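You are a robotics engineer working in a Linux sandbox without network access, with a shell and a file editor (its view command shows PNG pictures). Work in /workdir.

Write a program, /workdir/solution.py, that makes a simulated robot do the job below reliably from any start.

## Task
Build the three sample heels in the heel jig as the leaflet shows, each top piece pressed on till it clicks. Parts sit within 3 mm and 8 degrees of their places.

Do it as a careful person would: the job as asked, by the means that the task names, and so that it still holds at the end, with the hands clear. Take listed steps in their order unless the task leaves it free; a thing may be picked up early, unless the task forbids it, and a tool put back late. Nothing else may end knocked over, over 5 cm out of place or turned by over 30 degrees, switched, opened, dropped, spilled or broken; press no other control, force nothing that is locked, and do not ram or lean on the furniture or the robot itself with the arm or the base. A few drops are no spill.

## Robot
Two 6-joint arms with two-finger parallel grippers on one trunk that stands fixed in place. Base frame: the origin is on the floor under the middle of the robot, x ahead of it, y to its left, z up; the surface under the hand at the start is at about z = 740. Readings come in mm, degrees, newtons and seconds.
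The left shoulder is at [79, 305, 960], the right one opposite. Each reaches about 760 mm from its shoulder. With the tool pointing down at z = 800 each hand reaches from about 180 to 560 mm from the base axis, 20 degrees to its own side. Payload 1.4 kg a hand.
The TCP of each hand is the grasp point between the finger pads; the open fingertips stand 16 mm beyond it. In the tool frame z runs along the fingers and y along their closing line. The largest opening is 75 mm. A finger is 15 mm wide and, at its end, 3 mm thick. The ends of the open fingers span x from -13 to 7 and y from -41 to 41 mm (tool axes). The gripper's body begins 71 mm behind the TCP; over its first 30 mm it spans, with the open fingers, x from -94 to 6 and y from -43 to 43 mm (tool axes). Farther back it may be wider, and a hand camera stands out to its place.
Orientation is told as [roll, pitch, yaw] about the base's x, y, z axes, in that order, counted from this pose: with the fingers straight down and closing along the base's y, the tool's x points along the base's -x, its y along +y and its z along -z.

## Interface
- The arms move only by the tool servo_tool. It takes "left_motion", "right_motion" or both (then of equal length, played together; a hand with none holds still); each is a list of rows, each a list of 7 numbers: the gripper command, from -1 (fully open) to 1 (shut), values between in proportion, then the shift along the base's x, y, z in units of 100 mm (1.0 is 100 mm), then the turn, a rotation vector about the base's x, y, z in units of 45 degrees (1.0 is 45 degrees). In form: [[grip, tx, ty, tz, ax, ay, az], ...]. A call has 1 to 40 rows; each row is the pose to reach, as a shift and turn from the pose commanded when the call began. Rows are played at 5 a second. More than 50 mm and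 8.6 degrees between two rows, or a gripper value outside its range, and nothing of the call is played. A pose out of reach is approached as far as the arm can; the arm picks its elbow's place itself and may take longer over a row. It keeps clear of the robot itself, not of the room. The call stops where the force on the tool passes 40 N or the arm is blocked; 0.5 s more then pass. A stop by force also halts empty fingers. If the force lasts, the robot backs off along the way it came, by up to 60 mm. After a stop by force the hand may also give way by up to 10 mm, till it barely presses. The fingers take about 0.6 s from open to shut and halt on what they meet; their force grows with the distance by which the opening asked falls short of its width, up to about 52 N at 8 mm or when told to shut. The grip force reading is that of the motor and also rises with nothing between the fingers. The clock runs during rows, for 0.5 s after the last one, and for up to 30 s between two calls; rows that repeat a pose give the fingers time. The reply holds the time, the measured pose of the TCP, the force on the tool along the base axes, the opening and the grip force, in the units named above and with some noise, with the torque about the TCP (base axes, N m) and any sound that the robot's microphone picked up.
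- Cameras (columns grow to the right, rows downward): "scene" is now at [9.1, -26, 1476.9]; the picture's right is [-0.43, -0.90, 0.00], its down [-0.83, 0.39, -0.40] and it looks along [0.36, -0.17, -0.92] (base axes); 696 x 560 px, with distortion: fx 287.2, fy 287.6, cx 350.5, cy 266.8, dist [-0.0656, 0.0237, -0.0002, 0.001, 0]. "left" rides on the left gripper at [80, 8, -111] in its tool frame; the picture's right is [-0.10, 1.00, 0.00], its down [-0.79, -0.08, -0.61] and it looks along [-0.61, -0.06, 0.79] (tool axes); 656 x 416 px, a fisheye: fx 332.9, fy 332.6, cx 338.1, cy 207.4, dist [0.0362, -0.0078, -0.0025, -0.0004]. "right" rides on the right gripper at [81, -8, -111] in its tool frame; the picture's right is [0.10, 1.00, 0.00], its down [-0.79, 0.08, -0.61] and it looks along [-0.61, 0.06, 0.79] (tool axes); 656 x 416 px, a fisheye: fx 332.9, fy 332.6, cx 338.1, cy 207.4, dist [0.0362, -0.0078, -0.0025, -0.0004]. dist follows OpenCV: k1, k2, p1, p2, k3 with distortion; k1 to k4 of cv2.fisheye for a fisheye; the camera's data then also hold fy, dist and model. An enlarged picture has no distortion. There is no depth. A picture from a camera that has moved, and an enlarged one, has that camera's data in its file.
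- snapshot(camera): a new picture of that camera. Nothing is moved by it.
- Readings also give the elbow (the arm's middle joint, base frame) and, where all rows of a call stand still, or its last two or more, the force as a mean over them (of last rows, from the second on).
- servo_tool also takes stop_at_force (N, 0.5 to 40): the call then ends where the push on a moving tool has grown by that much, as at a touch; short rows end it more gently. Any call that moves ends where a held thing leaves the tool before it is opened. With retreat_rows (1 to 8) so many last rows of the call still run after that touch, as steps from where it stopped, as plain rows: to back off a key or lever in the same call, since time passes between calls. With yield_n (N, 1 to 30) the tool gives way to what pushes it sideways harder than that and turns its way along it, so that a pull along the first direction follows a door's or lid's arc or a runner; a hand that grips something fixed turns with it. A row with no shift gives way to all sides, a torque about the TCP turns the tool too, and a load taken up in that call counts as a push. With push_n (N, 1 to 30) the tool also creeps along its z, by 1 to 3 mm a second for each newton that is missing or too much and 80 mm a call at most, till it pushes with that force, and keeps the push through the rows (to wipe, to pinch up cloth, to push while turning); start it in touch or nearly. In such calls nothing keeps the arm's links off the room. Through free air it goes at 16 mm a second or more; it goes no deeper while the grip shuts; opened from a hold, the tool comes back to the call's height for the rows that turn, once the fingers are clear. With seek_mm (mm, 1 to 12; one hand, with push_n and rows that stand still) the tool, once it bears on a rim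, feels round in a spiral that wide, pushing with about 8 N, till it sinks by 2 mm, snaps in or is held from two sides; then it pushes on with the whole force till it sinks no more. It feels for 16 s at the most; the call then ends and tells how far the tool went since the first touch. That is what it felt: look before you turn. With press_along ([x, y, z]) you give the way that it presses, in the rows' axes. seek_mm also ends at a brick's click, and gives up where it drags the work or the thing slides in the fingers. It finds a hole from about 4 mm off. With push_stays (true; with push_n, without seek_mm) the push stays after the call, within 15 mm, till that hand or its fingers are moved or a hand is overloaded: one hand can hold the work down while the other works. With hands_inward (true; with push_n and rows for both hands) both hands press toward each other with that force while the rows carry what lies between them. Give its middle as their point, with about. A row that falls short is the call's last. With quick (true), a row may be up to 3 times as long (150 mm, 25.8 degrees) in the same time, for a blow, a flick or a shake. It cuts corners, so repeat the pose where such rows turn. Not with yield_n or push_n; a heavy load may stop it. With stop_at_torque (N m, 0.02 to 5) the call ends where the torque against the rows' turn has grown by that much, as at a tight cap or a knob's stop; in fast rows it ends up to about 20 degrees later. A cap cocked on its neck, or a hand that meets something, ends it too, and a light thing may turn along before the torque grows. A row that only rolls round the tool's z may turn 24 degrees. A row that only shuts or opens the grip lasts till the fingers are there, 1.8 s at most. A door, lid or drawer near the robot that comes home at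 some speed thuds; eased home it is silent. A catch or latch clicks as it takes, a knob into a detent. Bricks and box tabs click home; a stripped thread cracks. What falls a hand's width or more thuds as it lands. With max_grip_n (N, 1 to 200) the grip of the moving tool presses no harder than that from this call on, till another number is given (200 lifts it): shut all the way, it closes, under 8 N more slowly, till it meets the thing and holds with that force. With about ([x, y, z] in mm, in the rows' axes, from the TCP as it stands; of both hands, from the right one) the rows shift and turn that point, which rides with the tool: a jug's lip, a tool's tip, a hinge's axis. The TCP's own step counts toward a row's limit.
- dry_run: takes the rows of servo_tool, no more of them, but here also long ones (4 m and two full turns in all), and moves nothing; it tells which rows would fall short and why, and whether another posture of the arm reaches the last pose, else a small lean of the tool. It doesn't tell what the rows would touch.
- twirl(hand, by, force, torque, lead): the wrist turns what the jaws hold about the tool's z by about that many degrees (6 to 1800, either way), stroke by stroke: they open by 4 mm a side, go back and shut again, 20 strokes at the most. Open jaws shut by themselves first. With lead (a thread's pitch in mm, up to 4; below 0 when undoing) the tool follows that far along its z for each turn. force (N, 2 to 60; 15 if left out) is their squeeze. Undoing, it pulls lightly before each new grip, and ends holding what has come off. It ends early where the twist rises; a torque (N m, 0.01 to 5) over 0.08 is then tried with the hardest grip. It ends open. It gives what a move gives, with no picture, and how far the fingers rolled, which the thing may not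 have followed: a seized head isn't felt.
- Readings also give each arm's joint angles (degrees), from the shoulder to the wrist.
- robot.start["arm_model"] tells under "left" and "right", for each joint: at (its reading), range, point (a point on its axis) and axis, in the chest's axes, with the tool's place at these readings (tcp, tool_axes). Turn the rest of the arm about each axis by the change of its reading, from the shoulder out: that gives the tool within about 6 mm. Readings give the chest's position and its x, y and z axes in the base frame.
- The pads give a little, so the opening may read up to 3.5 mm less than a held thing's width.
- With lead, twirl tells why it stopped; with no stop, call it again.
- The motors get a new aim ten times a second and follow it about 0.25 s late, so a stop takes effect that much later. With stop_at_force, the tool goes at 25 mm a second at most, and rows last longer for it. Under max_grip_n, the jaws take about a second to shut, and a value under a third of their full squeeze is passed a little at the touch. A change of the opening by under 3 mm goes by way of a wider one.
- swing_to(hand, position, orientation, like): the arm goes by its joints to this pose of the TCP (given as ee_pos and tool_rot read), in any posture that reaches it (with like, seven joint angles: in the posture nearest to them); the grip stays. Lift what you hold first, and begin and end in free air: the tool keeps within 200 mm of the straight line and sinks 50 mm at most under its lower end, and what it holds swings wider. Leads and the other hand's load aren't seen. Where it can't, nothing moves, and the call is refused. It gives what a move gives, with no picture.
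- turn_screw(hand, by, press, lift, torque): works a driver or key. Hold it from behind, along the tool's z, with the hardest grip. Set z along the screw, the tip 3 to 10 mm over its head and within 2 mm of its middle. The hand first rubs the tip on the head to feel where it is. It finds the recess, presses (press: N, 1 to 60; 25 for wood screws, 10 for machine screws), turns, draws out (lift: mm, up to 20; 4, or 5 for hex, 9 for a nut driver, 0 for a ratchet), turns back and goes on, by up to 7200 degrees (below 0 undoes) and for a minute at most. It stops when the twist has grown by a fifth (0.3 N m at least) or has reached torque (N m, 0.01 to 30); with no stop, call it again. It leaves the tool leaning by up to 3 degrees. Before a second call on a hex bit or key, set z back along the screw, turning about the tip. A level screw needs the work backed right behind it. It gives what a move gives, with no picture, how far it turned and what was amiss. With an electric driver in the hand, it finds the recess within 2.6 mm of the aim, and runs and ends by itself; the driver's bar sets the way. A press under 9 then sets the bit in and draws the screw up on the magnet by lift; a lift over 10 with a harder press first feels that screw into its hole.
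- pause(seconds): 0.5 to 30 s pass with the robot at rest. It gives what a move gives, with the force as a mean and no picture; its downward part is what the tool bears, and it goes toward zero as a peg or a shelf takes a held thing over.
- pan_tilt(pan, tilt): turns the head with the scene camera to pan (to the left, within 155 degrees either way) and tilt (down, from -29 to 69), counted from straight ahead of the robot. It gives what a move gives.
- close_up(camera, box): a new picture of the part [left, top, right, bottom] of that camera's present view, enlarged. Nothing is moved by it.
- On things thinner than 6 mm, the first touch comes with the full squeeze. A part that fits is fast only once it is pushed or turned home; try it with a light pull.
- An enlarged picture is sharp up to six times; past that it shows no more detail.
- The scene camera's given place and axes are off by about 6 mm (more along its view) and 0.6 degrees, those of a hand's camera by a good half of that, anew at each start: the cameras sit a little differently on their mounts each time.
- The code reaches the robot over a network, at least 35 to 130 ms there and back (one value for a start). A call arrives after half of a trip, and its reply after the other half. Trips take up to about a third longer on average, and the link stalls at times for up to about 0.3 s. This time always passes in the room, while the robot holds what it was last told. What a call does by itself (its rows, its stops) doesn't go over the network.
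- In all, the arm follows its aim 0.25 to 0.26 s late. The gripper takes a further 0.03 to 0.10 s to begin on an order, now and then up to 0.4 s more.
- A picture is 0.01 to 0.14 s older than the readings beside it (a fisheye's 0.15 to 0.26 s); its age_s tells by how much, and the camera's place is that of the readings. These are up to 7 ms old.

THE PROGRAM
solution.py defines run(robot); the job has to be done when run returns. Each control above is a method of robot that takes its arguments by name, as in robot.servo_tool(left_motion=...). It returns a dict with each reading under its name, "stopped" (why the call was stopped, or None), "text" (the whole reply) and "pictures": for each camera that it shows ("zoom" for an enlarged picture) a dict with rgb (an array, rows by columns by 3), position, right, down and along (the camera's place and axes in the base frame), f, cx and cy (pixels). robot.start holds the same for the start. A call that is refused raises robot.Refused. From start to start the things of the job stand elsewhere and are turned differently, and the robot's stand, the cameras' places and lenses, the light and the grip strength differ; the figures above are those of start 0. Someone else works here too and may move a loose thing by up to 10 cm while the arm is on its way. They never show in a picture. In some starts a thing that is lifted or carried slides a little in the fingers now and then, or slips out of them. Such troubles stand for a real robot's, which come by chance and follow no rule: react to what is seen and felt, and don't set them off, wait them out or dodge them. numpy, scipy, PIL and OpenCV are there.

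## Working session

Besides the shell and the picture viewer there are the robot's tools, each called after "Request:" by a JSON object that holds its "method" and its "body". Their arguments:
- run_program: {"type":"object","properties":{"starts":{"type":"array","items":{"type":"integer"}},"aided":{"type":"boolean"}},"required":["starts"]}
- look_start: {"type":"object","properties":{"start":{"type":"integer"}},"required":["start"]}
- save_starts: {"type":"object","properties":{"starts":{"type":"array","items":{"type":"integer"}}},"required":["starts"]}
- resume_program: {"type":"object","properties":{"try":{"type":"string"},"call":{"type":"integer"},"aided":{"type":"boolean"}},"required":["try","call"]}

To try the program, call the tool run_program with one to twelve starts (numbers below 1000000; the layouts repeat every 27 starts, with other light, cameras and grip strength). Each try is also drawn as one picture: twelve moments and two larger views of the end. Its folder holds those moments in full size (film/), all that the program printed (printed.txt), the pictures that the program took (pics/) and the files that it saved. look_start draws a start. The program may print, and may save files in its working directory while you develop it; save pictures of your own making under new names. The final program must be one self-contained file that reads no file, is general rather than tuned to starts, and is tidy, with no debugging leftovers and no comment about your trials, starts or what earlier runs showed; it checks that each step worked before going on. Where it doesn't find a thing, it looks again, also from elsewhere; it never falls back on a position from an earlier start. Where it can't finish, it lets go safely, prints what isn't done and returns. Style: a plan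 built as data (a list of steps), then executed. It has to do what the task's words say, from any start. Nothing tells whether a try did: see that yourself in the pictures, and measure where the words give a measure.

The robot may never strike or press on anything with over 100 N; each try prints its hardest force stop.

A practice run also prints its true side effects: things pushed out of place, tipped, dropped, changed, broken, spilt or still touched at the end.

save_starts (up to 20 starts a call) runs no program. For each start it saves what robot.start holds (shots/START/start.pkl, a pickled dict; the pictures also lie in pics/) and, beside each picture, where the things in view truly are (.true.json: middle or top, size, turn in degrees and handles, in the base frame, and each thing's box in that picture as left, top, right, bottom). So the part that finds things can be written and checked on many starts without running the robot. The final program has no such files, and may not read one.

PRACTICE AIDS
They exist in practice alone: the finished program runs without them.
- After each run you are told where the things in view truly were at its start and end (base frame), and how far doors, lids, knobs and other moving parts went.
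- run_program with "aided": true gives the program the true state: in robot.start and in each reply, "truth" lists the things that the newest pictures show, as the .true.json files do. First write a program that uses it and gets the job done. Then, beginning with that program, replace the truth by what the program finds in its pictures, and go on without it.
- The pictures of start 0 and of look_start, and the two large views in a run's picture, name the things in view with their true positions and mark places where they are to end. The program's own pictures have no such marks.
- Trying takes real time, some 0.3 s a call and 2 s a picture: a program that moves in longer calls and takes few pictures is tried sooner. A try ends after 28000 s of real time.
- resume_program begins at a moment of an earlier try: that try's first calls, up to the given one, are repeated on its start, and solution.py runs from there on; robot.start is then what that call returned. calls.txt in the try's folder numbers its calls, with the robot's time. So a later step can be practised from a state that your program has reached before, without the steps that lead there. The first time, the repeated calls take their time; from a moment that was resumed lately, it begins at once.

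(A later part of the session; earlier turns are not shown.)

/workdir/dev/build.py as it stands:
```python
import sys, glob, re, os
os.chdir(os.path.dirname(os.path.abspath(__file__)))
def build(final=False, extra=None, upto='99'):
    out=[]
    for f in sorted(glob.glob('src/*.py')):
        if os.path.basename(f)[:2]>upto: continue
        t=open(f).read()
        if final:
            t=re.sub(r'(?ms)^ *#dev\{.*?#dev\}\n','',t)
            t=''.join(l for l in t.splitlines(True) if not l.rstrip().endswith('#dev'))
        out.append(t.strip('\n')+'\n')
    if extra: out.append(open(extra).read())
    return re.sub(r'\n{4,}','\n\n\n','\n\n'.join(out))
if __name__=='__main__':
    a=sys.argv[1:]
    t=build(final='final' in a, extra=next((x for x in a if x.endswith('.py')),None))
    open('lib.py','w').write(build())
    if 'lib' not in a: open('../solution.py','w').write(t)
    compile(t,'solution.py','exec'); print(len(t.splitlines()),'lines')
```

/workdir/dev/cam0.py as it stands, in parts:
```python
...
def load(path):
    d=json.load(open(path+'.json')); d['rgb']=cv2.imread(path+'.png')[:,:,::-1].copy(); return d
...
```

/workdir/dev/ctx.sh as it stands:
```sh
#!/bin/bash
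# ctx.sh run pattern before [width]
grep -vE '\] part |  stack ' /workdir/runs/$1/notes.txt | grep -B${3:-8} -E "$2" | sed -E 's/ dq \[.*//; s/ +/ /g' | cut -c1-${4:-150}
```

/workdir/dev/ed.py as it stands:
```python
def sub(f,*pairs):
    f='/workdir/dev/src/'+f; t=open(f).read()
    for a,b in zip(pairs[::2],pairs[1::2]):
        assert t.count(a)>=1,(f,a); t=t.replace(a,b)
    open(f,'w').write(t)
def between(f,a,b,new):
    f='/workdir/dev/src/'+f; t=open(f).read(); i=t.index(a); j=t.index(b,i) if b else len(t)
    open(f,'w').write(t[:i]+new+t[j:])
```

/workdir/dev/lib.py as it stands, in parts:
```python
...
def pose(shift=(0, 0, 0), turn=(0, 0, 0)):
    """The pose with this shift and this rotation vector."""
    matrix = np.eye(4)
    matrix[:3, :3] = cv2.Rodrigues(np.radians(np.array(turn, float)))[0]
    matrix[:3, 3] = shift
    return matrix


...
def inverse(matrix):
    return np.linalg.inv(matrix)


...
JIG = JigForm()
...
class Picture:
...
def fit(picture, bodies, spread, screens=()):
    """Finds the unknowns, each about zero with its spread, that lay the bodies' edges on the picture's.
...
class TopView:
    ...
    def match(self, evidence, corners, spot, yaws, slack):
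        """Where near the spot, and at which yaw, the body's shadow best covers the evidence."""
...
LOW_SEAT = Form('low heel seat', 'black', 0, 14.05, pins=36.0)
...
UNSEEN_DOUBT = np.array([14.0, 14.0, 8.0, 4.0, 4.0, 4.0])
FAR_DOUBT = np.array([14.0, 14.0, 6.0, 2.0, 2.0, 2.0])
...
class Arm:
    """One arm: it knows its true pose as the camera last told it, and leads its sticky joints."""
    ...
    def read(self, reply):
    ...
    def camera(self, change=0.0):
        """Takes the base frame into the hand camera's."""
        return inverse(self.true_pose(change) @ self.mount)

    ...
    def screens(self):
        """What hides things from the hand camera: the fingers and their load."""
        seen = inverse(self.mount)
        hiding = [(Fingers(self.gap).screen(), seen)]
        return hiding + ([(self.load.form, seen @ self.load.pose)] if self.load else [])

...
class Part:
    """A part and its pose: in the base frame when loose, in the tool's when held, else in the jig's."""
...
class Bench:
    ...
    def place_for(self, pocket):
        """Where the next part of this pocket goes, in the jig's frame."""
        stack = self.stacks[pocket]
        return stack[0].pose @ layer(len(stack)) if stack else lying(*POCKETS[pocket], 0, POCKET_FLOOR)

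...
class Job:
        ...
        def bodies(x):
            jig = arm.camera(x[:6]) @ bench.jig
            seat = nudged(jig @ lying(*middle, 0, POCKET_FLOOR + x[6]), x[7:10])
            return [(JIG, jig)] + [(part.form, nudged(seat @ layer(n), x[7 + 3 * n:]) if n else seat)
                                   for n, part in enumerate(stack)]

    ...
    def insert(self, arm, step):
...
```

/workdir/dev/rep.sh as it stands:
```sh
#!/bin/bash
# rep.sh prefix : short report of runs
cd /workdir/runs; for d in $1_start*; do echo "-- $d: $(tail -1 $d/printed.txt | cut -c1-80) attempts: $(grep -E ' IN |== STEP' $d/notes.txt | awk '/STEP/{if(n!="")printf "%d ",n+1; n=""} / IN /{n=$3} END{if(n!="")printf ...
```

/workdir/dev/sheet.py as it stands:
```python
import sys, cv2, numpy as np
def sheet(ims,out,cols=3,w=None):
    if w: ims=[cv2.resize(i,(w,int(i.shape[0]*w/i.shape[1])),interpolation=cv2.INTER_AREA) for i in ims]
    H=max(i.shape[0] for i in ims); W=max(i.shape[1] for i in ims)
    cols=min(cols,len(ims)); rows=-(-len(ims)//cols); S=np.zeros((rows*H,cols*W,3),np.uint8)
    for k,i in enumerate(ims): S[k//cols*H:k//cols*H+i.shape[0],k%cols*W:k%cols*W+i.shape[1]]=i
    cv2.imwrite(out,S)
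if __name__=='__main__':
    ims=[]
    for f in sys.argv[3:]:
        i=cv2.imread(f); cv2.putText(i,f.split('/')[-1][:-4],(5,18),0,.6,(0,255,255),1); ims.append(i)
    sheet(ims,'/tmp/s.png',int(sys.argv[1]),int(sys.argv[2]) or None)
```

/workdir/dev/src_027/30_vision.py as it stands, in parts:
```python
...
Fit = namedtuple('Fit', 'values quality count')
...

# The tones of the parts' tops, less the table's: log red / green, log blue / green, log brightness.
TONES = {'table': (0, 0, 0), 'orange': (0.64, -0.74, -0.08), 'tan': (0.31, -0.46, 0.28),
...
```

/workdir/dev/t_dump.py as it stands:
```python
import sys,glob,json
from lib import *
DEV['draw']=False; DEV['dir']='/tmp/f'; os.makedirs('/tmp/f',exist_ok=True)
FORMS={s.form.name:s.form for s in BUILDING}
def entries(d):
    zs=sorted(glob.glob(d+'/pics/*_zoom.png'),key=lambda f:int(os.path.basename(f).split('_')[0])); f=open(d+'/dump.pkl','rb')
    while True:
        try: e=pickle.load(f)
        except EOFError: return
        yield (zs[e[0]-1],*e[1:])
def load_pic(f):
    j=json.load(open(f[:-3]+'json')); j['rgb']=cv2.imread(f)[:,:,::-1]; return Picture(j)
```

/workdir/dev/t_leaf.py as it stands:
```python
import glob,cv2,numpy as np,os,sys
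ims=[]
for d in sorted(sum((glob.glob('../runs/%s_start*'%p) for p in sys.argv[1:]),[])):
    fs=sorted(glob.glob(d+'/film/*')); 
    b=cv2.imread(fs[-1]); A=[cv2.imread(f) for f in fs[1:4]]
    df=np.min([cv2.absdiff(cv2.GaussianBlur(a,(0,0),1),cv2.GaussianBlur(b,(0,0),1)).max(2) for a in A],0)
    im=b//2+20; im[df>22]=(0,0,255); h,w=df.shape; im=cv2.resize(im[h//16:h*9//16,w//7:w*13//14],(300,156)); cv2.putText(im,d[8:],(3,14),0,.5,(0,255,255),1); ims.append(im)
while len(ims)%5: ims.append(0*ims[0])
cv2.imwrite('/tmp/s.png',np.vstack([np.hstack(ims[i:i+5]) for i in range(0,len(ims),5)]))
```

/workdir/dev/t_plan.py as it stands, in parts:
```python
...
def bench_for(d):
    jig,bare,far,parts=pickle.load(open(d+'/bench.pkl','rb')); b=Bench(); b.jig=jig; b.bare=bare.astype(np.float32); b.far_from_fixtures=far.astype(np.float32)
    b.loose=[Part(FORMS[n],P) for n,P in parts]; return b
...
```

```bash
cd /workdir/dev && ./rep.sh 028 && python3 t_leaf.py 028 && python3 t_home.py 028 | cut -c1-170 && echo ---15 && ./ctx.sh 028_start15 '!! TROUBLE' 12 170
```

```text
-- 028_start15: The three heels are built. attempts: 1 2 1 1 1 1 2 1 1 3 1 3 1 3 2
[15] LIMIT 3.18 short 1 [ -3.83 67.19 19.18 93.89 30. -90.53] 28 30
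[18] !! TROUBLE the medium heel seat is held too low
[26] !! TROUBLE the medium heel seat is not where it was
-- 028_start16: The three heels are built. attempts: 2 2 1 1 2 2 1 2 3 1 1 1 2 3 2
-- 028_start31: The three heels are built. attempts: 2 3 2 1 1 1 1 1 4 1 1 3 3 1 1
[24] !! TROUBLE the right arm was stopped (stopped in row 10 (right hand): the held thing left the tool)
[93] == STEP HOOK thread HIGH middling lift right -32.84 60.00 [ 758.15 -294.5 ] [ 703.15 -294.94] 72.42 t 553.50
-- 028_start39: The three heels are built. attempts: 2 2 1 1 1 1 2 1 1 2 1 1 1 1 2
[57] LIMIT -5.25 short 0 [ 61.67 59.67 22.94 107.05 10.32 47.27] 12 39
[112] !! TROUBLE the fingers did not close on the tiny lift
-- 028_start42: The three heels are built. attempts: 1 3 2 1 2 1 2 1 2 1 1 2 1 3 1
[18] !! TROUBLE the MEDIUM pocket was not seen
-- 028_start43: The three heels are built. attempts: 1 3 2 3 2 3 2 2 2 1 3 1 3 2 3
seat 18
  last IN z pct [-5.9 -5.5 -4.9 -4.7 -3.9 -3.5 -3.2]
  final z pct [-1.1 -0.7 -0.1  0.1  0.9  1.3  1.5  1.6]
  check len [0.2 0.4 0.7 0.8] turn [0.2 1.  1.4 1.5] q [0.85 0.85 0.87 0.94]
thread 54
  first HOME - entry (-13.37, '028_start15', 13.95, -6.16, [0.58])
  first HOME - entry (-13.219999999999999, '028_start42', 13.95, -6.35, [0.73])
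  first HOME - entry (-13.160000000000004, '028_start31', 13.950000000000003, -4.5, [0.79])
  first HOME - entry (-13.149999999999999, '028_start39', 13.95, -5.93, [0.8])
  first HOME - entry (-12.989999999999998, '028_start31', 13.95, -9.92, [0.96])
  first HOME - entry (-12.660000000000004, '028_start15', 13.950000000000003, -4.74, [1.29])
  first HOME - entry (-11.829999999999998, '028_start42', 13.95, -6.33, [2.12, 2.42, 2.4])
  last IN z pct [-11.5  -8.9  -7.4  -6.5  -6.   -4.6  -3.1]
  final z pct [-0.5 -0.1  0.3  0.5  0.8  1.3  2.   2.4]
  check len [0.2 0.3 0.5 0.5] turn [0.2 0.4 0.5 0.6] q [0.83 0.84 0.86 0.93]
---15
[16] move [ 1.15 -1.17 -1.04] [-0.34 -0.62 -0.25] F [ 2.7 -0.2 0.5] sur [ 0.02 0.69 -1.56 1.62 0.33 -0.26]
[17] sight medium heel seat [ 0.77 0.37 -0.19 -0.47 0.84 0.03 -0.27] 0.89 162
[17] move [ 0.07 0.04 -0.72] [ 0.02 0.05 -0.06] F [-6.6 0.9 1.2] sur [ 0. -0.12 0. 0.04 -0.02 -0. ]
[17] DOWN [ 0.08 0.05 -0.71]
[17] grip 0 14 55.20 15.50
[17] grip 0 200 54.90 54.40
[17] move [-1.53 -1.5 -1.71] [-0.77 0.72 -0.1 ] F [-0.6 -0.5 -0.2] sur [-0.01 -0.51 0.81 -1.4 -0.02 -0.14]
[18] load 0 0 0 [ 1.57 -0.23 3.09 0.96 -0.12 0.66] 0.67 138 gap 54.90
[18] load 3 0 0 [-1.37 -0.24 3.06 0.94 -0.15 0.63] 0.67 138 gap 54.90
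[18] load -3 0 0 [ 2.01 -0.14 4.52 0.22 0.95 -0.59] 0.93 139 gap 54.90
[18] pocket MEDIUM [-0.2 7.79 -0.8 -0.23 -3.18 1.78 0. 0. 0. 0. ] 0.55 154
[18] TIPS 2.60 [ 6.74 -0.02 5.94]
[18] !! TROUBLE the medium heel seat is held too low
--
[19] load -3 0 0 [ 2.62 0.01 0.27 0.03 0.16 -0.15] 0.85 139 gap 54.90
[19] move [-1.48 2.27 -1.62] [0.07 0.44 0.2 ] F [-2.3 2.2 0.8] sur [-0.31 -0.11 -0.21 -0.11 0.16 -0.03]
[19] move [-0.29 -0.08 0.65] [-0.03 0.06 -0.03] F [-1.2 0.7 0.6] sur [ 0. 0.16 0. -0.2 0.06 0. ]
[19] move [ 3.18 -1.67 4.93] [-0.65 -0.91 -0.03] F [-1.1 0.5 3.5] sur [-0. 0.84 -0. 0.38 0. -0. ]
[19] PUT [ 372.44 -466.01 740.45] 10 1.64
[19] press 0 [ 1.16 -0.62 0.64] [-0.14 -0.28 0.05] F [ 2.5 -1.4 -1. ]
[19] grip 68.90 200 68.90 0.10
[19] move [ 2.4 -0.6 3.3] [-0.64 -1.05 -0.04] F [-0.1 0.3 -1.8] sur [-0. 0.68 -0.46 0.98 0. -0. ]
[19] move [3.53 0.36 4.18] [-0.72 -0.17 -0.11] F [ 0.4 0.3 -1. ] sur [-0.78 0.62 0.45 -0.31 0.16 -0.89]
[25] == STEP seat MEDIUM medium heel seat right 0.00 18.00 [ 377.33 -462.71] False 1.24 t 120.40
[25] move [-0.22 -0.98 -2.07] [ 0.29 0.18 -0.22] F [-0.1 -0.6 0.9] sur [ 0.26 -0.51 0.17 0.04 -0.18 -0.02]
[26] sight medium heel seat [49.25 33.5 2.73 3.47 -1.95 1.07 -0.67] 0.59 156
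[26] !! TROUBLE the medium heel seat is not where it was
```

View /tmp/s.png

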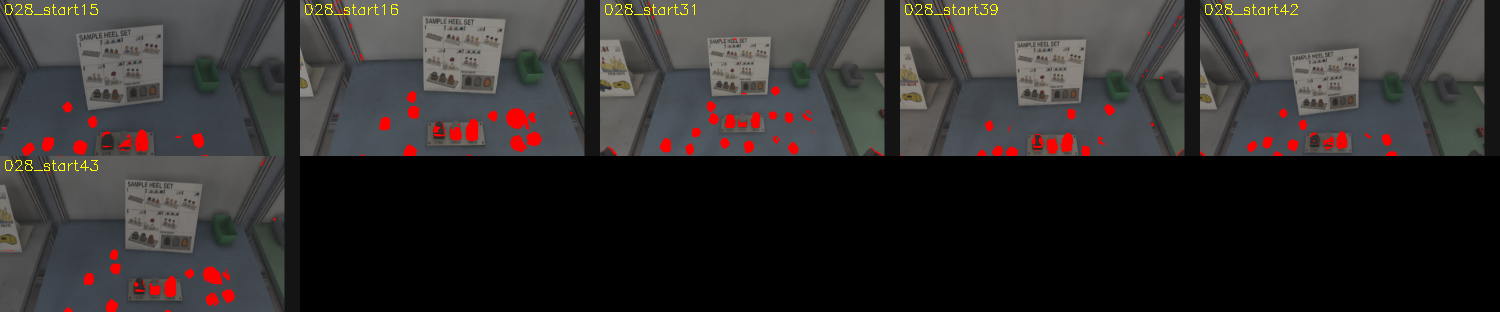

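```bash
cd /workdir/dev && for s in 42 31 39; do echo "--- $s"; ./ctx.sh 028_start$s '!! TROUBLE' 14 190; done
```

```text
--- 42
[15] move [-1.32 0.26 3.36] [ 0.54 -0.29 -0.22] F [1.9 2.9 0.5] sur [-0.25 0.75 0.08 -0.22 0.04 -0.48]
[15] move [-1.93 0.88 -1.99] [-0.56 0.67 0.04] F [-7.7 -0.1 -1.2] sur [-0.29 -0.32 0.24 -0.45 0.59 -0.27]
[16] sight medium heel seat [-6.09 -5.41 0.55 -2.69 1.27 -3.28 0.78] 0.90 166
[16] move [-0.13 -0.32 -0.59] [-0.28 -0.12 0. ] F [-5.8 -0.5 1.4] sur [-0.05 0.25 -0.59 0.49 0.28 -0.06]
[17] sight medium heel seat [ 0.66 -2.71 -0.23 1.1 0.12 0.04 -0.23] 0.89 163
[17] move [-1.37 -0.78 -1.86] [-0.07 0.35 0.01] F [-5.7 0.9 1.4] sur [ 0. -0.22 0. -0.19 0.07 0. ]
[17] DOWN [-1.42 -0.78 -1.87]
[17] grip 0 14 55.60 9.30
[17] grip 0 200 55.00 52.70
[17] move [-1.13 -0.98 -2.15] [-0.65 0.64 -0.28] F [1.1 1.7 0.5] sur [-0.02 -0.64 0.87 -1.22 0.06 -0.32]
[18] load 0 0 0 [-0.35 -0.35 2.97 -0.41 0.85 0.04] 0.88 139 gap 55.00
[18] load 3 0 0 [-0.59 -0.47 1.27 0.33 -0.45 1.16] 0.69 139 gap 55.00
[18] load -3 0 0 [ 3.74 -0.69 2.31 0.21 0.33 0.94] 0.67 138 gap 55.00
[18] pocket MEDIUM [ 0.27 5.36 2.12 0.21 -1.05 0.33 0. 0. 0. 0. ] 0.45 177
[18] !! TROUBLE the MEDIUM pocket was not seen
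--- 31
[21] move [ 3.3 -1.1 1.4] [-0.09 -0.1 0.06] F [-0.9 -0.6 -1.8] sur [-0. -0.83 1.86 -0.89 0. -0. ]
[22] pocket LOW [-0.24 -0.09 -1.56 -0.17 0.27 0.01 0.03 -0.33 -0.22 -0.42] 0.95 244
[22] CHECK [-0.06 -0.01 0.03 -0.13 -0.09 0.23] 0.90 159
[22] == STEP seat MEDIUM medium heel seat right 90.00 25.00 [ 583.67 -501.23] [ 340. -525.] 29.81 t 74.80
[22] move [6.2 0.27 1.84] [ 0.89 -0.63 -0.33] F [2.6 2.5 0.5] sur [1.1 0.48 0.07 0.52 0.16 0.79]
[22] move [-2.32 2.92 -2.12] [0.58 0.28 0.11] F [-5.5 2.7 0.1] sur [-0.07 0.24 -0.79 0.06 -0.43 -0.15]
[23] sight medium heel seat [2.21 7.49 2.35 0.55 0.06 0.05 0.05] 0.95 178
[23] move [ 0.98 -2.42 -0.11] [ 0.1 -0.17 0.01] F [ 1.7 -0.4 2. ] sur [ 0.26 -0.35 0.62 -0.11 -0.26 0.18]
[24] sight medium heel seat [ 1.27 3.62 -1.01 -0.08 0.21 0.02 0.2 ] 0.98 178
[24] move [ 1.01 -0.01 0.74] [-0.12 -0.42 0.02] F [1.7 0.5 1.3] sur [-0. 0.24 -0. 0.61 -0.03 -0. ]
[24] DOWN [ 1.1 -0.03 0.8 ]
[24] grip 0 14 59.10 12.80
[24] grip 0 200 58.70 56.40
[24] TEXT ['stopped in row 10 (right hand): the held thing left the tool; the commanded pose is now the measured one'] None
[24] !! TROUBLE the right arm was stopped (stopped in row 10 (right hand): the held thing left the tool)
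--- 39
[109] grip 57.70 200 57.80 0.00
[109] move [-0.8 -0.7 0.35] [ 0.1 -0.2 -0.07] F [-0.6 -0.2 -1.6] sur [ 0. 0.4 -0.54 0.36 -0. -0. ]
[110] pocket HIGH [-0.28 -0.08 -0.02 -0. 0.17 0.03 -0.05 -0.47 -0.79 0.02] 0.88 455
[110] CHECK [ 0.1 0.01 -0.12 0.15 -0.1 -0. ] 0.94 119
[110] == STEP thread HIGH tiny lift left 0.00 48.00 [374.03 229.66] False 34.17 t 675.00
[110] move [1.33 0.33 0.92] [-0.6 -0.29 0.08] F [ 1.1 -1.2 0.2] sur [-0.28 0.59 -0.31 0.39 0. -0.2 ]
[110] move [-3.1 -1.33 -4.03] [0.32 0.85 0.06] F [-0.1 0.8 2.1] sur [ 0.61 -0.58 -0.22 0.06 -0.7 0.27]
[111] sight tiny lift [ 2.85 -1.62 -3.45 1.76 -1.22 0.73 -0.61] 1.00 121
[111] move [-3.11 -0.56 -1.88] [ 0.02 0.69 -0.22] F [-0.8 0.8 1.5] sur [ 0.09 -0.03 -0.12 -0.58 0.1 -0.09]
[112] sight tiny lift [-0.13 0.09 -0.11 0.13 0.09 -0.01 0.1 ] 0.92 121
[112] move [-0.52 0.84 -0.36] [-0.04 0.41 0.11] F [-0.9 0.3 1.9] sur [-0. 0.15 0. -0.72 0.11 -0. ]
[112] DOWN [-0.56 0.84 -0.42]
[112] grip 0 14 0.00 36.90
[112] grip 57.56 200 57.20 0.00
[112] !! TROUBLE the fingers did not close on the tiny lift
```

```bash
cd /workdir/dev && python3 sheet.py 3 500 ../runs/028_start15/fit018.jpg ../runs/028_start42/fit018.jpg ../runs/028_start15/fit026.jpg ../runs/028_start39/fit112.jpg ../runs/028_start31/fit024.jpg ../runs/028_start42/fit016.jpg; for s in 31 39 15 42; do echo "-- $s"; grep -A26 '!! TROUBLE' ../runs/028_start$s/notes.txt | grep -E 'TROUBLE|STEP|part (medium|tiny)' | cut -c1-150; done; grep -E 'part tiny|part medium' ../runs/028_start39/notes.txt; grep mount ../runs/028_start{15,42}/notes.txt
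```

```text
-- 31
[24] !! TROUBLE the right arm was stopped (stopped in row 10 (right hand): the held thing left the tool)
[30] part tiny lift [470.37 275.16] -81.94 0.87
[30] part medium heel seat [ 576.21 -502.21] -138.91 0.70
[30] == STEP  seat MEDIUM medium heel seat right 90.00 25.00 [ 576.21 -502.21] [ 340. -525.] 29.70 t 166.10
-- 39
[112] !! TROUBLE the fingers did not close on the tiny lift
[118] part tiny lift [407.96 205.06] -34.96 0.87
[118] == STEP  thread HIGH tiny lift left 0.00 10.00 [407.96 205.06] [310. 165.] 27.25 t 732.60
[121] == STEP  thread HIGH tiny lift right 0.00 25.00 [307.89 166.01] False 2.25 t 711.20
-- 15
[18] !! TROUBLE the medium heel seat is held too low
[25] part tiny lift [601.05 394.64] -130.54 0.81
[25] part medium heel seat [ 377.33 -462.71] -46.81 0.59
[26] !! TROUBLE the medium heel seat is not where it was
[32] part tiny lift [601.05 394.64] -130.52 0.82
[32] part medium heel seat [ 327.06 -491.  ] -36.63 0.63
[32] == STEP  seat MEDIUM medium heel seat right 0.00 18.00 [ 327.06 -491.  ] False 1.24 t 144.60
-- 42
[18] !! TROUBLE the MEDIUM pocket was not seen
[25] part tiny lift [593.68 387.  ] -130.84 0.85
[25] part medium heel seat [ 348.7  -523.85] -120.38 0.71
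[25] == STEP  seat MEDIUM medium heel seat right 0.00 18.00 [ 348.7  -523.85] False 1.24 t 119.40
[9] part tiny lift [374.03 229.66] -36.43 0.87
[9] part medium heel seat [ 527.31 -148.93] -175.54 0.72
[118] part tiny lift [407.96 205.06] -34.96 0.87
../runs/028_start15/notes.txt:[1] mount left 0 [ 3.18  1.47 -4.48 -0.06 -0.1  -0.05] 0.99
../runs/028_start15/notes.txt:[2] mount right 0 [ 0.23  2.48  0.67  0.08 -0.04 -0.12] 0.99
../runs/028_start42/notes.txt:[1] mount left 0 [-0.79 -2.25 -4.36 -0.08 -0.08  0.05] 0.99
../runs/028_start42/notes.txt:[2] mount right 0 [ 0.81  1.98 -1.1  -0.02 -0.   -0.25] 1.00
```

View /tmp/s.png

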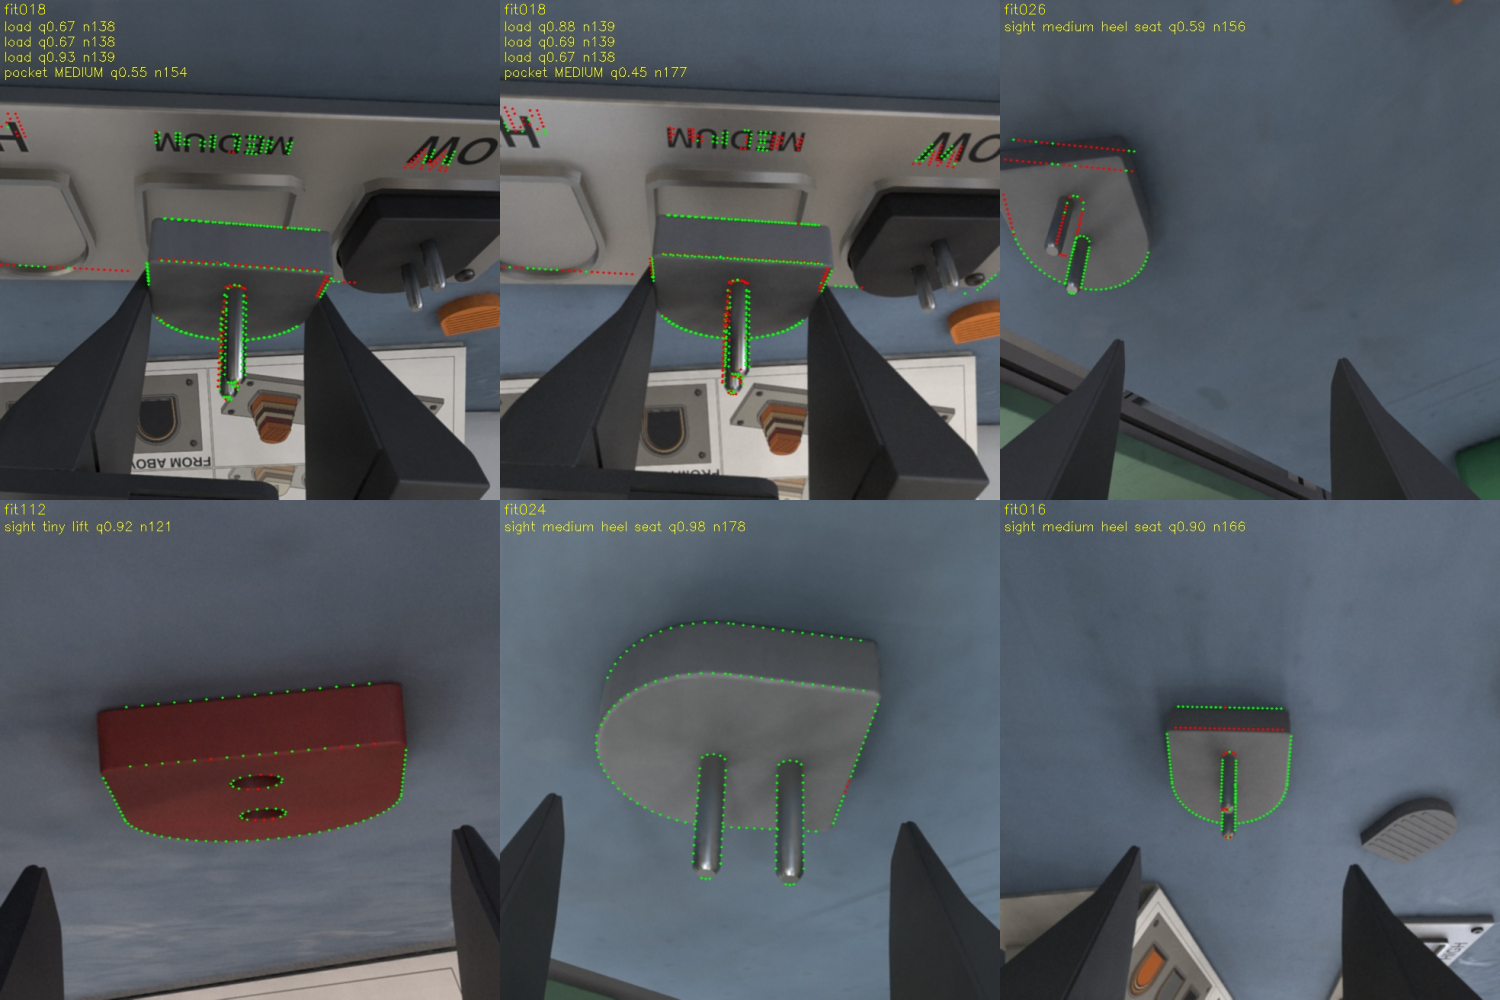

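```bash
cd /workdir/dev && cat t_load.py | head -40; ls ../runs/028_start15/pics | head -60 | tr '\n' ' '; cat ../runs/028_start15/pics/$(ls ../runs/028_start15/pics | grep zoom | grep json | sed -n 18p); python3 - <<'E'
import re,glob,numpy as np
q=[];first=[]
for d in sorted(glob.glob('/workdir/runs/02[5-8]_start*')):
    f=False
    for l in open(d+'/notes.txt'):
        if '== STEP' in l: f=True
        if '] pocket' in l:
            w=l.split(']')[-1].split(); (first if f else q).append((float(w[0]),d[-11:],l.split(']')[0][1:])); f=False
print(len(first),sorted(first)[:14]); print(len(q),sorted(q)[:25])
E
```

```text
from t_dump import *
import lib
lib.dev_dump=lambda *a:0
rng=np.random.default_rng(int(sys.argv[1])); R={}
class A:
    def holds(s): return True
    def screens(s): return [(Fingers(s.gap).screen(),inverse(s.mount))]
for d in sys.argv[2:]:
    last=None
    for f,n,tag,nm,prior,P,gap,seen,q in entries(d):
        first=tag=='load' and last!='load'; last=tag
        if not first or q<0.85 or 'top' not in nm: continue
        form=FORMS[nm]; p=load_pic(f); a=A(); a.gap=gap; a.mount=inverse(seen)
        for k in range(6):
            guess=P@pose(rng.normal(0,1,3)*(2.5,.4,1.2),rng.normal(0,1,3)*(.5,2,2)); a.load=Part(form,a.mount@guess)
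            Job.sight_load(None,a,p)
            e=inverse(P)@seen@a.load.pose; err=length(e[:3,3])
            R.setdefault(nm.split()[-1],[]).append(err)
            if err>1.0: print(d[-7:],n,nm,'q0 %.2f'%q,e[:3,3],turn_of(e),'from',(inverse(P)@guess)[:3,3])
for k,v in R.items(): print(k,len(v),np.percentile(v,[50,90,100]))
000_left.json 000_left.png 000_right.json 000_right.png 000_scene.json 000_scene.png 002_left.json 002_left.png 003_zoom.json 003_zoom.png 005_right.json 005_right.png 006_zoom.json 006_zoom.png 013_scene.json 013_scene.png 014_zoom.json 014_zoom.png 015_zoom.json 015_zoom.png 016_zoom.json 016_zoom.png 017_zoom.json 017_zoom.png 018_zoom.json 018_zoom.png 019_zoom.json 019_zoom.png 020_zoom.json 020_zoom.png 023_zoom.json 023_zoom.png 025_zoom.json 025_zoom.png 032_zoom.json 032_zoom.png 034_zoom.json 034_zoom.png 036_zoom.json 036_zoom.png 041_zoom.json 041_zoom.png 047_zoom.json 047_zoom.png 049_zoom.json 049_zoom.png 057_zoom.json 057_zoom.png 060_zoom.json 060_zoom.png 072_scene.json 072_scene.png 073_zoom.json 073_zoom.png 074_zoom.json 074_zoom.png 075_zoom.json 075_zoom.png 076_zoom.json 076_zoom.png {"position": [269.1, 47.3, 859.8], "right": [-0.1304, 0.9915, 0.0051], "down": [0.3854, 0.0459, 0.9216], "along": [0.9135, 0.1221, -0.388], "f": 561.1, "cx": 295.1, "cy": 432.0, "age_s": 0.207}374 [(0.45, '028_start42', '18'), (0.51, '027_start16', '94'), (0.52, '027_start16', '274'), (0.54, '027_start16', '256'), (0.55, '028_start15', '18'), (0.57, '/025_start9', '26'), (0.57, '027_start15', '18'), (0.57, '027_start16', '196'), (0.59, '027_start16', '245'), (0.6, '027_start16', '107'), (0.61, '027_start16', '226'), (0.61, '027_start16', '265'), (0.68, '027_start16', '180'), (0.74, '027_start16', '153')]
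1587 [(0.44, '027_start16', '236'), (0.45, '027_start16', '275'), (0.47, '027_start16', '140'), (0.47, '027_start16', '246'), (0.47, '027_start16', '97'), (0.48, '027_start16', '266'), (0.5, '027_start16', '257'), (0.52, '027_start16', '95'), (0.52, '027_start16', '96'), (0.56, '027_start16', '125'), (0.57, '027_start16', '171'), (0.57, '027_start16', '187'), (0.58, '027_start16', '202'), (0.58, '027_start16', '227'), (0.59, '027_start16', '157'), (0.6, '027_start16', '231'), (0.6, '027_start16', '233'), (0.6, '027_start16', '235'), (0.61, '027_start16', '228'), (0.61, '027_start16', '234'), (0.63, '027_start15', '111'), (0.63, '027_start16', '182'), (0.64, '027_start16', '154'), (0.64, '027_start16', '164'), (0.65, '027_start16', '232')]
```

```bash
cd /workdir/dev && cat t_dump.py | head -30 && grep -E '^\[(2[2-9])\]' ../runs/025_start9/notes.txt | grep -E 'STEP|sight|pocket|TIPS|OFF' | cut -c1-150; grep -E '^\[(1[5-9])\]' ../runs/027_start15/notes.txt | grep -E 'STEP|sight|pocket|TIPS|OFF|load' | cut -c1-150;  grep -E '^\[(1[5-9]|3[2-9])\]' ../runs/028_start15/notes.txt | grep -E 'STEP|sight|pocket|TIPS|OFF|load' | cut -c1-150; grep -E '^\[(2[5-9])\]' ../runs/028_start42/notes.txt | grep -E 'STEP|sight|pocket|TIPS|OFF|load' | cut -c1-150
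```

```text
import sys,glob,json
from lib import *
DEV['draw']=False; DEV['dir']='/tmp/f'; os.makedirs('/tmp/f',exist_ok=True)
FORMS={s.form.name:s.form for s in BUILDING}
def entries(d):
    zs=sorted(glob.glob(d+'/pics/*_zoom.png'),key=lambda f:int(os.path.basename(f).split('_')[0])); f=open(d+'/dump.pkl','rb')
    while True:
        try: e=pickle.load(f)
        except EOFError: return
        yield (zs[e[0]-1],*e[1:])
def load_pic(f):
    j=json.load(open(f[:-3]+'json')); j['rgb']=cv2.imread(f)[:,:,::-1]; return Picture(j)
[22] pocket LOW [ 0.16  0.6  -0.25  0.22 -0.05  0.02  0.    0.    0.    0.  ] 1.00 68
[23] pocket LOW [-0.77 -0.72 -1.28 -0.09  0.27  0.01 -0.18 -0.06  0.47 -0.01] 0.95 220
[23] == STEP  seat MEDIUM medium heel seat right 0.00 25.00 [ 335.14 -110.98] False 2.46 t 90.60
[24] sight medium heel seat [ 5.17  7.56 -8.08  0.28 -0.61 -0.02  0.07] 0.97 165
[25] sight medium heel seat [ 1.02 -0.41  0.01  0.51  0.34 -0.01 -0.07] 0.87 164
[26] pocket MEDIUM [ 3.08  2.51 -0.37 -2.39  1.42 -3.51  0.    0.    0.    0.  ] 0.57 172
[26]  TIPS 6.16 [ 5.1  -0.12  9.21]
[27] pocket MEDIUM [ 0.68 -2.64 -3.45 -0.04 -0.8   0.36  0.    0.    0.    0.  ] 0.96 86
[27]  OFF [ 1.72 -2.6  -2.72] [ 0.52 -0.51  0.33]
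[28] pocket MEDIUM [ 1.03 -1.13 -0.05  0.31 -0.28  0.41  0.    0.    0.    0.  ] 0.95 79
[29] pocket MEDIUM [-0.04 -0.06 -0.46  0.28 -0.09  0.41  0.    0.    0.    0.  ] 0.98 77
[15] pocket LOW [-1.34 -0.41 -0.41  0.05 -0.55 -0.22 -0.1  -0.09  0.29  0.5 ] 0.82 176
[15] == STEP  seat MEDIUM medium heel seat right 0.00 30.00 [ 578.65 -263.45] False 14.88 t 11.20
[16] sight medium heel seat [ 1.27 -4.28 -0.5  -1.04  1.61 -3.21  0.71] 0.99 164
[17] sight medium heel seat [ 0.4   0.16 -0.08 -0.55  0.7   0.03 -0.27] 0.87 162
[18] load 0 0 0 [ 2.3  -0.3   4.07  0.37 -0.65  1.21] 0.69 138 gap 54.90
[18] load 3 0 0 [-0.64 -0.3   4.04  0.37 -0.68  1.23] 0.70 138 gap 54.90
[18] load -3 0 0 [ 2.72 -0.27  5.53 -0.4   0.42 -0.09] 0.91 139 gap 54.90
[18] pocket MEDIUM [-0.24  7.78 -0.27 -0.28 -3.12  1.91  0.    0.    0.    0.  ] 0.57 154
[18]  TIPS 2.04 [5.32 0.06 5.44]
[19] load 0 0 0 [ 0.11  0.02  0.04  0.06 -0.05 -0.21] 0.88 139 gap 54.90
[19] load 3 0 0 [-2.81  0.02 -0.01  0.06 -0.08 -0.21] 0.89 137 gap 54.90
[19] load -3 0 0 [ 3.04  0.02  0.07  0.07 -0.02 -0.21] 0.87 139 gap 54.90
[15] pocket LOW [-0.44 -0.05 -0.92 -0.13 -0.29 -0.16 -0.23 -0.51 -0.06  0.25] 0.88 202
[15] == STEP  seat MEDIUM medium heel seat right 0.00 30.00 [ 578.72 -263.53] False 16.65 t 12.10
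[16] sight medium heel seat [ 1.12 -4.36 -0.43 -1.13  1.47 -3.06  0.68] 0.98 165
[17] sight medium heel seat [ 0.77  0.37 -0.19 -0.47  0.84  0.03 -0.27] 0.89 162
[18] load 0 0 0 [ 1.57 -0.23  3.09  0.96 -0.12  0.66] 0.67 138 gap 54.90
[18] load 3 0 0 [-1.37 -0.24  3.06  0.94 -0.15  0.63] 0.67 138 gap 54.90
[18] load -3 0 0 [ 2.01 -0.14  4.52  0.22  0.95 -0.59] 0.93 139 gap 54.90
[18] pocket MEDIUM [-0.2   7.79 -0.8  -0.23 -3.18  1.78  0.    0.    0.    0.  ] 0.55 154
[18]  TIPS 2.60 [ 6.74 -0.02  5.94]
[19] load 0 0 0 [-0.37  0.01  0.26  0.03  0.15 -0.14] 0.86 139 gap 54.90
[19] load 3 0 0 [-3.3   0.01  0.22  0.02  0.12 -0.14] 0.88 139 gap 54.90
[19] load -3 0 0 [ 2.62  0.01  0.27  0.03  0.16 -0.15] 0.85 139 gap 54.90
[32] == STEP  seat MEDIUM medium heel seat right 0.00 18.00 [ 327.06 -491.  ] False 1.24 t 144.60
[33] sight medium heel seat [ 1.41  5.14  0.97  2.82 -1.32 -0.3   0.31] 0.95 168
[34] sight medium heel seat [ 1.56  0.75 -0.37 -0.06  0.15 -0.01  0.1 ] 0.90 165
[35] load 0 0 0 [ 0.71  0.09  1.63 -0.02  0.15  0.01] 0.90 143 gap 54.60
[35] load 3 0 0 [-2.27  0.09  1.61 -0.02  0.14  0.02] 0.91 143 gap 54.60
[35] load -3 0 0 [ 3.69  0.09  1.64 -0.03  0.15  0.01] 0.90 143 gap 54.60
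[35] pocket MEDIUM [-0.22  0.82 -2.59 -1.08 -1.11 -0.48  0.    0.    0.    0.  ] 1.00 186
[35]  TIPS 6.50 [ 3.91 -0.03  8.24]
[36] load 0 0 0 [-0.01 -0.01  0.02  0.02  0.14 -0.06] 0.87 143 gap 54.60
[36] load 3 0 0 [-2.99 -0.01  0.01  0.02  0.13 -0.06] 0.87 143 gap 54.60
[36] load -3 0 0 [ 2.98 -0.01  0.04  0.02  0.15 -0.06] 0.87 143 gap 54.60
[36] pocket MEDIUM [-2.08  0.69 -0.47 -0.18  0.08  0.17  0.    0.    0.    0.  ] 0.86 92
[36]  OFF [-1.46 -2.96 -2.35] [-0.59  0.38  0.1 ]
[37] load 0 0 0 [-0.1  -0.01  0.09 -0.03  0.06  0.08] 0.86 143 gap 54.60
[37] load 3 0 0 [-3.06 -0.01  0.05 -0.03  0.04  0.08] 0.86 143 gap 54.60
[37] load -3 0 0 [ 2.86 -0.01  0.12 -0.03  0.09  0.09] 0.86 143 gap 54.60
[37] pocket MEDIUM [ 1.05  0.27  0.72  0.02 -0.   -0.04  0.    0.    0.    0.  ] 0.98 80
[38] load 0 0 0 [ 0.28  0.12 -0.17  0.13 -0.09 -0.12] 0.88 143 gap 54.60
[38] load 3 0 0 [-2.71  0.13 -0.18  0.14 -0.09 -0.12] 0.88 143 gap 54.60
[38] load -3 0 0 [ 3.26  0.12 -0.16  0.13 -0.07 -0.12] 0.88 143 gap 54.60
[38] pocket MEDIUM [ 0.58 -0.47  0.01  0.04  0.02 -0.02  0.    0.    0.    0.  ] 0.97 81
[39] pocket MEDIUM [-0.89  0.55 -0.77  0.24  0.25  0.1  -0.02 -0.17 -0.42  0.17] 0.98 259
[39] == STEP  seat HIGH high heel seat right 0.00 10.00 [ 337.62 -328.2 ] False 3.65 t 193.80
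[25] == STEP  seat MEDIUM medium heel seat right 0.00 18.00 [ 348.7  -523.85] False 1.24 t 119.40
[26] sight medium heel seat [ 5.3   1.81  0.31  2.46 -2.91 -0.36  0.32] 0.97 168
[27] sight medium heel seat [ 1.62  0.39 -0.85  0.24  0.34  0.02 -0.13] 0.89 166
[28] load 0 0 0 [ 0.04  0.24  2.51  0.28  0.5  -0.06] 0.85 142 gap 54.70
[28] load 3 0 0 [-2.95  0.25  2.51  0.31  0.5  -0.03] 0.86 142 gap 54.70
[28] load -3 0 0 [ 3.01  0.24  2.54  0.29  0.52 -0.04] 0.85 142 gap 54.70
[28] pocket MEDIUM [-1.71  1.49 -2.72 -0.74  0.46 -0.58  0.    0.    0.    0.  ] 0.93 194
[28]  TIPS 5.67 [ 4.69 -0.06  7.83]
[29] load 0 0 0 [-0.03  0.02  0.02  0.03  0.11 -0.02] 0.91 142 gap 54.70
[29] load 3 0 0 [-3.02  0.02  0.01  0.03  0.1  -0.02] 0.91 142 gap 54.70
[29] load -3 0 0 [ 2.95  0.02  0.04  0.03  0.12 -0.01] 0.91 142 gap 54.70
[29] pocket MEDIUM [-1.8   0.59 -0.46  0.08  0.22  0.13  0.    0.    0.    0.  ] 0.94 85
[29]  OFF [-2.94  1.09 -2.93] [-0.45  0.42 -0.02]
```

```bash
cd /workdir/dev && cat > t_pocket.py <<'E'
from t_dump import *
from t_plan import bench_for
import re
def nums(s): return np.array([float(x) for x in re.findall(r'-?\d+\.?\d*(?:e-?\d+)?',s)])
def case(d,n,side='right'):
    es=[e for e in entries(d) if e[1] in (n-1,n) and e[2]=='load']
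    e=max(es,key=lambda e:e[-1]); f,_,_,nm,prior,P,gap,seen,q=e
    st=pickle.load(open(glob.glob('/workdir/shots/%d/start.pkl'%(int(d.split('start')[1])%27))[0],'rb'))
    a=Arm.__new__(Arm); a.side=side; a.clicked=False; a.read(st); a.stated_mount=inverse(a.reading)@Picture(st['pictures'][side]).pose
    p=load_pic(f); a.reading=p.pose@inverse(a.stated_mount); a.mount=inverse(seen); a.gap=gap; a.load=Part(FORMS[nm],a.mount@P)
    a.correction=sum(nums(l.split('seat')[1])[:6] for l in open(d+'/notes.txt') if re.match(r'\[(%d|%d)\] sight'%(n-2,n-1),l))
    return a,p,bench_for(d)
if __name__=='__main__':
  for d,n in (('../runs/028_start15',18),('../runs/028_start42',18),('../runs/027_start15',18),('../runs/025_start9',26)):
    a,p,b=case(d,n); print(d,a.correction)
    for doubt in (FAR_DOUBT,UNSEEN_DOUBT):
        for seed in ((0,0,0),(0,3,0),(0,-3,0),(3,0,0),(-3,0,0),(0,0,3),(0,0,-3)):
            s=np.r_[0,0,0,seed]; t=time.time()
            f=fit(p,lambda x:[(JIG,a.camera(x+s)@b.jig)],doubt,a.screens())
            print('  ',doubt[3],seed,f.values+s,'%.2f'%f.quality,f.count,'%.1fs'%(time.time()-t))
E
python3 t_pocket.py; python3 - <<'E'
import re,glob,numpy as np
T={}
for d in sorted(glob.glob('/workdir/runs/02[5-8]_start*')):
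    for l in open(d+'/notes.txt'):
        if '== STEP' in l: w=[x for x in l.split() if x!='HOOK']; k=w[3]+(' '+w[4] if w[3]=='seat' else '')
        if 'TIPS' in l: T.setdefault(k,[]).append(float(l.split()[2]))
for k,v in T.items(): print(k,len(v),np.percentile(v,[0,5,25,50,75,95,100]).round(1))
E
```

```text
../runs/028_start15 [ 1.89 -3.99 -0.62 -1.6   2.31 -3.03]
   2.0 (0, 0, 0) [-0.26  9.27  0.69  0.34 -0.46  1.08] 0.45 184 0.3s
   2.0 (0, 3, 0) [-0.3   9.31  0.79  0.34 -0.37  0.99] 0.43 184 0.3s
   2.0 (0, -3, 0) [ 1.21  5.36 -1.8   2.39 -3.65 -0.48] 0.88 178 0.3s
   2.0 (3, 0, 0) [ 3.09  6.41 -2.3   3.5  -2.35  2.25] 0.54 178 0.3s
   2.0 (-3, 0, 0) [-0.09 10.67 -0.74 -1.91 -0.68  0.83] 0.46 183 0.3s
   2.0 (0, 0, 3) [ 1.8   8.68 -1.9   1.09 -2.47  4.67] 0.50 179 0.4s
   2.0 (0, 0, -3) [ 0.4   8.16  1.26  1.96  0.64 -2.61] 0.53 186 0.3s
   4.0 (0, 0, 0) [ 1.97  8.62 -2.15  1.08 -2.65  4.77] 0.50 179 0.3s
   4.0 (0, 3, 0) [ 0.18  9.2   0.2   0.42 -0.67  1.53] 0.45 183 0.3s
   4.0 (0, -3, 0) [ 1.19  5.39 -1.78  2.37 -3.65 -0.46] 0.84 178 0.3s
   4.0 (3, 0, 0) [ 3.12  6.54 -2.33  3.45 -2.31  2.45] 0.56 178 0.3s
   4.0 (-3, 0, 0) [ 1.39  9.32 -1.46  0.07 -1.07  1.59] 0.47 178 0.3s
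   4.0 (0, 0, 3) [ 2.05  8.59 -2.28  1.11 -2.76  4.88] 0.51 178 0.3s
   4.0 (0, 0, -3) [ 1.07  6.21 -0.81  2.42 -2.07 -1.14] 0.73 182 0.3s
../runs/028_start42 [-5.43 -8.12  0.32 -1.59  1.39 -3.24]
   2.0 (0, 0, 0) [ 2.78  7.16  0.21 -0.32 -0.4   0.62] 0.46 191 0.3s
   2.0 (0, 3, 0) [ 1.39  7.83  3.29 -0.56  2.2  -1.73] 0.38 201 0.3s
   2.0 (0, -3, 0) [ 3.26  4.42 -1.84  0.63 -3.88  0.53] 0.61 183 0.3s
   2.0 (3, 0, 0) [ 4.37  5.78  0.4   2.03  1.63 -2.48] 0.53 192 0.3s
   2.0 (-3, 0, 0) [ 3.38  7.19 -0.99 -0.44 -1.67  2.43] 0.50 185 0.3s
   2.0 (0, 0, 3) [ 4.69  7.3  -1.83  0.36 -1.35  3.34] 0.53 182 0.3s
   2.0 (0, 0, -3) [ 1.51  5.69  1.34 -0.06 -0.59 -2.79] 0.54 197 0.3s
   4.0 (0, 0, 0) [ 2.85  7.1   0.08 -0.3  -0.52  0.72] 0.45 191 0.3s
   4.0 (0, 3, 0) [ 1.32  7.92  3.34 -0.62  2.25 -1.87] 0.38 201 0.3s
   4.0 (0, -3, 0) [ 3.19  4.36 -1.69  0.83 -3.94  0.86] 0.59 182 0.3s
   4.0 (3, 0, 0) [ 4.34  5.85  0.41  1.98  1.66 -2.56] 0.53 194 0.4s
   4.0 (-3, 0, 0) [ 2.91  8.95 -1.02 -3.03  0.03 -0.61] 0.45 189 0.4s
   4.0 (0, 0, 3) [ 4.69  7.31 -1.85  0.34 -1.36  3.34] 0.52 182 0.4s
   4.0 (0, 0, -3) [ 0.79  5.08  1.48 -0.29 -1.28 -3.1 ] 0.54 197 0.3s
../runs/027_start15 [ 1.67 -4.12 -0.58 -1.59  2.31 -3.18]
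   2.0 (0, 0, 0) [ 0.73  8.31 -0.63  0.61 -2.59  3.19] 0.49 180 0.4s
   2.0 (0, 3, 0) [-1.95  9.22  3.9   0.26  1.19 -0.66] 0.43 191 0.4s
   2.0 (0, -3, 0) [ 0.29  6.66 -0.62  1.11 -3.47  0.55] 0.60 179 0.4s
   2.0 (3, 0, 0) [ 2.89  6.41 -1.78  3.3  -2.48  2.01] 0.54 178 0.4s
   2.0 (-3, 0, 0) [ 1.5   9.72 -0.92 -0.34 -0.33  0.71] 0.48 181 0.4s
   2.0 (0, 0, 3) [ 1.82  8.81 -1.13  1.19 -2.09  4.75] 0.48 182 0.4s
   2.0 (0, 0, -3) [ 0.86  6.47 -0.01  2.25 -1.69 -1.52] 0.72 180 0.4s
   4.0 (0, 0, 0) [ 1.41  8.46 -1.17  0.83 -2.63  3.96] 0.49 178 0.4s
   4.0 (0, 3, 0) [ 2.33 10.67 -1.07 -0.45  1.34 -0.01] 0.44 181 0.3s
   4.0 (0, -3, 0) [ 0.76  6.54 -1.18  1.25 -3.87  1.15] 0.63 179 0.3s
   4.0 (3, 0, 0) [ 3.22  6.61 -1.9   3.49 -2.26  2.51] 0.54 177 0.3s
   4.0 (-3, 0, 0) [ 1.64  9.59 -1.13 -0.27 -0.58  0.91] 0.51 178 0.3s
   4.0 (0, 0, 3) [ 1.93  8.79 -1.32  1.17 -2.22  4.8 ] 0.49 178 0.3s
   4.0 (0, 0, -3) [ 1.68  5.69 -1.46  2.53 -3.33 -0.02] 0.82 178 0.3s
seat LOW 24 [4.8 5.2 6.  6.4 6.9 7.9 9.5]
seat MEDIUM 26 [2.  3.1 5.3 6.  6.7 8.  8.2]
seat HIGH 24 [3.8 4.1 5.  5.5 6.3 6.8 7.4]
thread 222 [-2.9  0.8  1.   1.1  1.3  1.5  2.6]
cap 78 [-0.8  0.3  0.7  0.8  1.   1.2  1.7]Traceback (most recent call last):
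  File "/workdir/dev/t_pocket.py", line 15, in <module>
    a,p,b=case(d,n); print(d,a.correction)
          ~~~~^^^^^
  File "/workdir/dev/t_pocket.py", line 6, in case
    es=[e for e in entries(d) if e[1] in (n-1,n) and e[2]=='load']
                   ~~~~~~~^^^
  File "/workdir/dev/t_dump.py", line 6, in entries
    zs=sorted(glob.glob(d+'/pics/*_zoom.png'),key=lambda f:int(os.path.basename(f).split('_')[0])); f=open(d+'/dump.pkl','rb')
                                                                                                      ~~~~^^^^^^^^^^^^^^^^^^^^
FileNotFoundError: [Errno 2] No such file or directory: '../runs/025_start9/dump.pkl'
```

```bash
cd /workdir/dev && grep -h TEXT ../runs/02[5-8]_*/notes.txt | sed -E 's/^\[[0-9]+\] +//; s/[0-9]+/N/g' | sort | uniq -c | sort -rn | cut -c1-200; python3 - <<'E'
from ed import *
sub('30_vision.py','''# The tones of the parts' tops''','''def fit_turned(picture, bodies, spread, screens):
    """Like fit, where the fourth to sixth unknowns are turns: if it fits poorly, a grid of them is searched."""
    best = Fit(None, -1.0, 0)
    for turn in sorted(product((0, -3, 3), repeat=3), key=length):
        if best.quality < (0.85 if any(turn) and searching else 0.7):
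            pass
    return best


# The tones of the parts' tops''') if False else None
sub('30_vision.py','''# The tones of the parts' tops''','''def fit_turned(picture, bodies, spread, screens):
    """Like fit, for unknowns whose fourth to sixth are turns; where it fits poorly, a grid of those is searched."""
    best = fit(picture, bodies, spread, screens)
    for turn in sorted(product((0, -3, 3), repeat=3), key=length)[1:] if best.quality < 0.7 else ():
        if best.quality < 0.88:
            seed = np.pad(turn, (3, len(spread) - 6))
            found = fit(picture, lambda x: bodies(x + seed), spread, screens)
            best = max(best, found._replace(values=found.values + seed), key=lambda candidate: candidate.quality)
    return best


# The tones of the parts' tops''')
E
python3 build.py && cat > /tmp/t2.py <<'E'
import sys; sys.path.insert(0,'/workdir/dev')
from t_pocket import *
for d,n in (('../runs/028_start15',18),('../runs/028_start42',18),('../runs/027_start15',18)):
    a,p,b=case(d,n); t=time.time()
    f=fit_turned(p,lambda x:[(JIG,a.camera(x)@b.jig)],FAR_DOUBT,a.screens()+[(LOW_SEAT,a.camera()@b.jig@b.place_for('LOW'))]); print(d,f,time.time()-t)
E
python3 /tmp/t2.py
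```

```text
     69 TEXT ['heard: snap'] 'snap'
      1 TEXT ['the right forearm leant on something, up to N N'] None
      1 TEXT ['stopped in row N (right hand): the held thing left the tool; the commanded pose is now the measured one'] None
      1 TEXT ["left hand out of reach, approached as far as the arm can: row N (row N: the arm would meet the robot's body; short by N.N mm and N.N degrees)"] None
1638 lines
../runs/028_start15 Fit(values=array([ 1.23,  5.42, -1.78,  2.38, -3.56, -0.56]), quality=np.float64(0.9744027303754265), count=155) 2.7024786472320557
../runs/028_start42 Fit(values=array([ 4.75,  3.73, -2.56,  2.09, -2.57, -1.  ]), quality=np.float64(0.9836601307189542), count=162) 2.435411214828491
../runs/027_start15 Fit(values=array([ 1.37,  5.57, -1.34,  2.35, -3.47, -0.47]), quality=np.float64(0.9737302977232924), count=152) 0.5235464572906494
```

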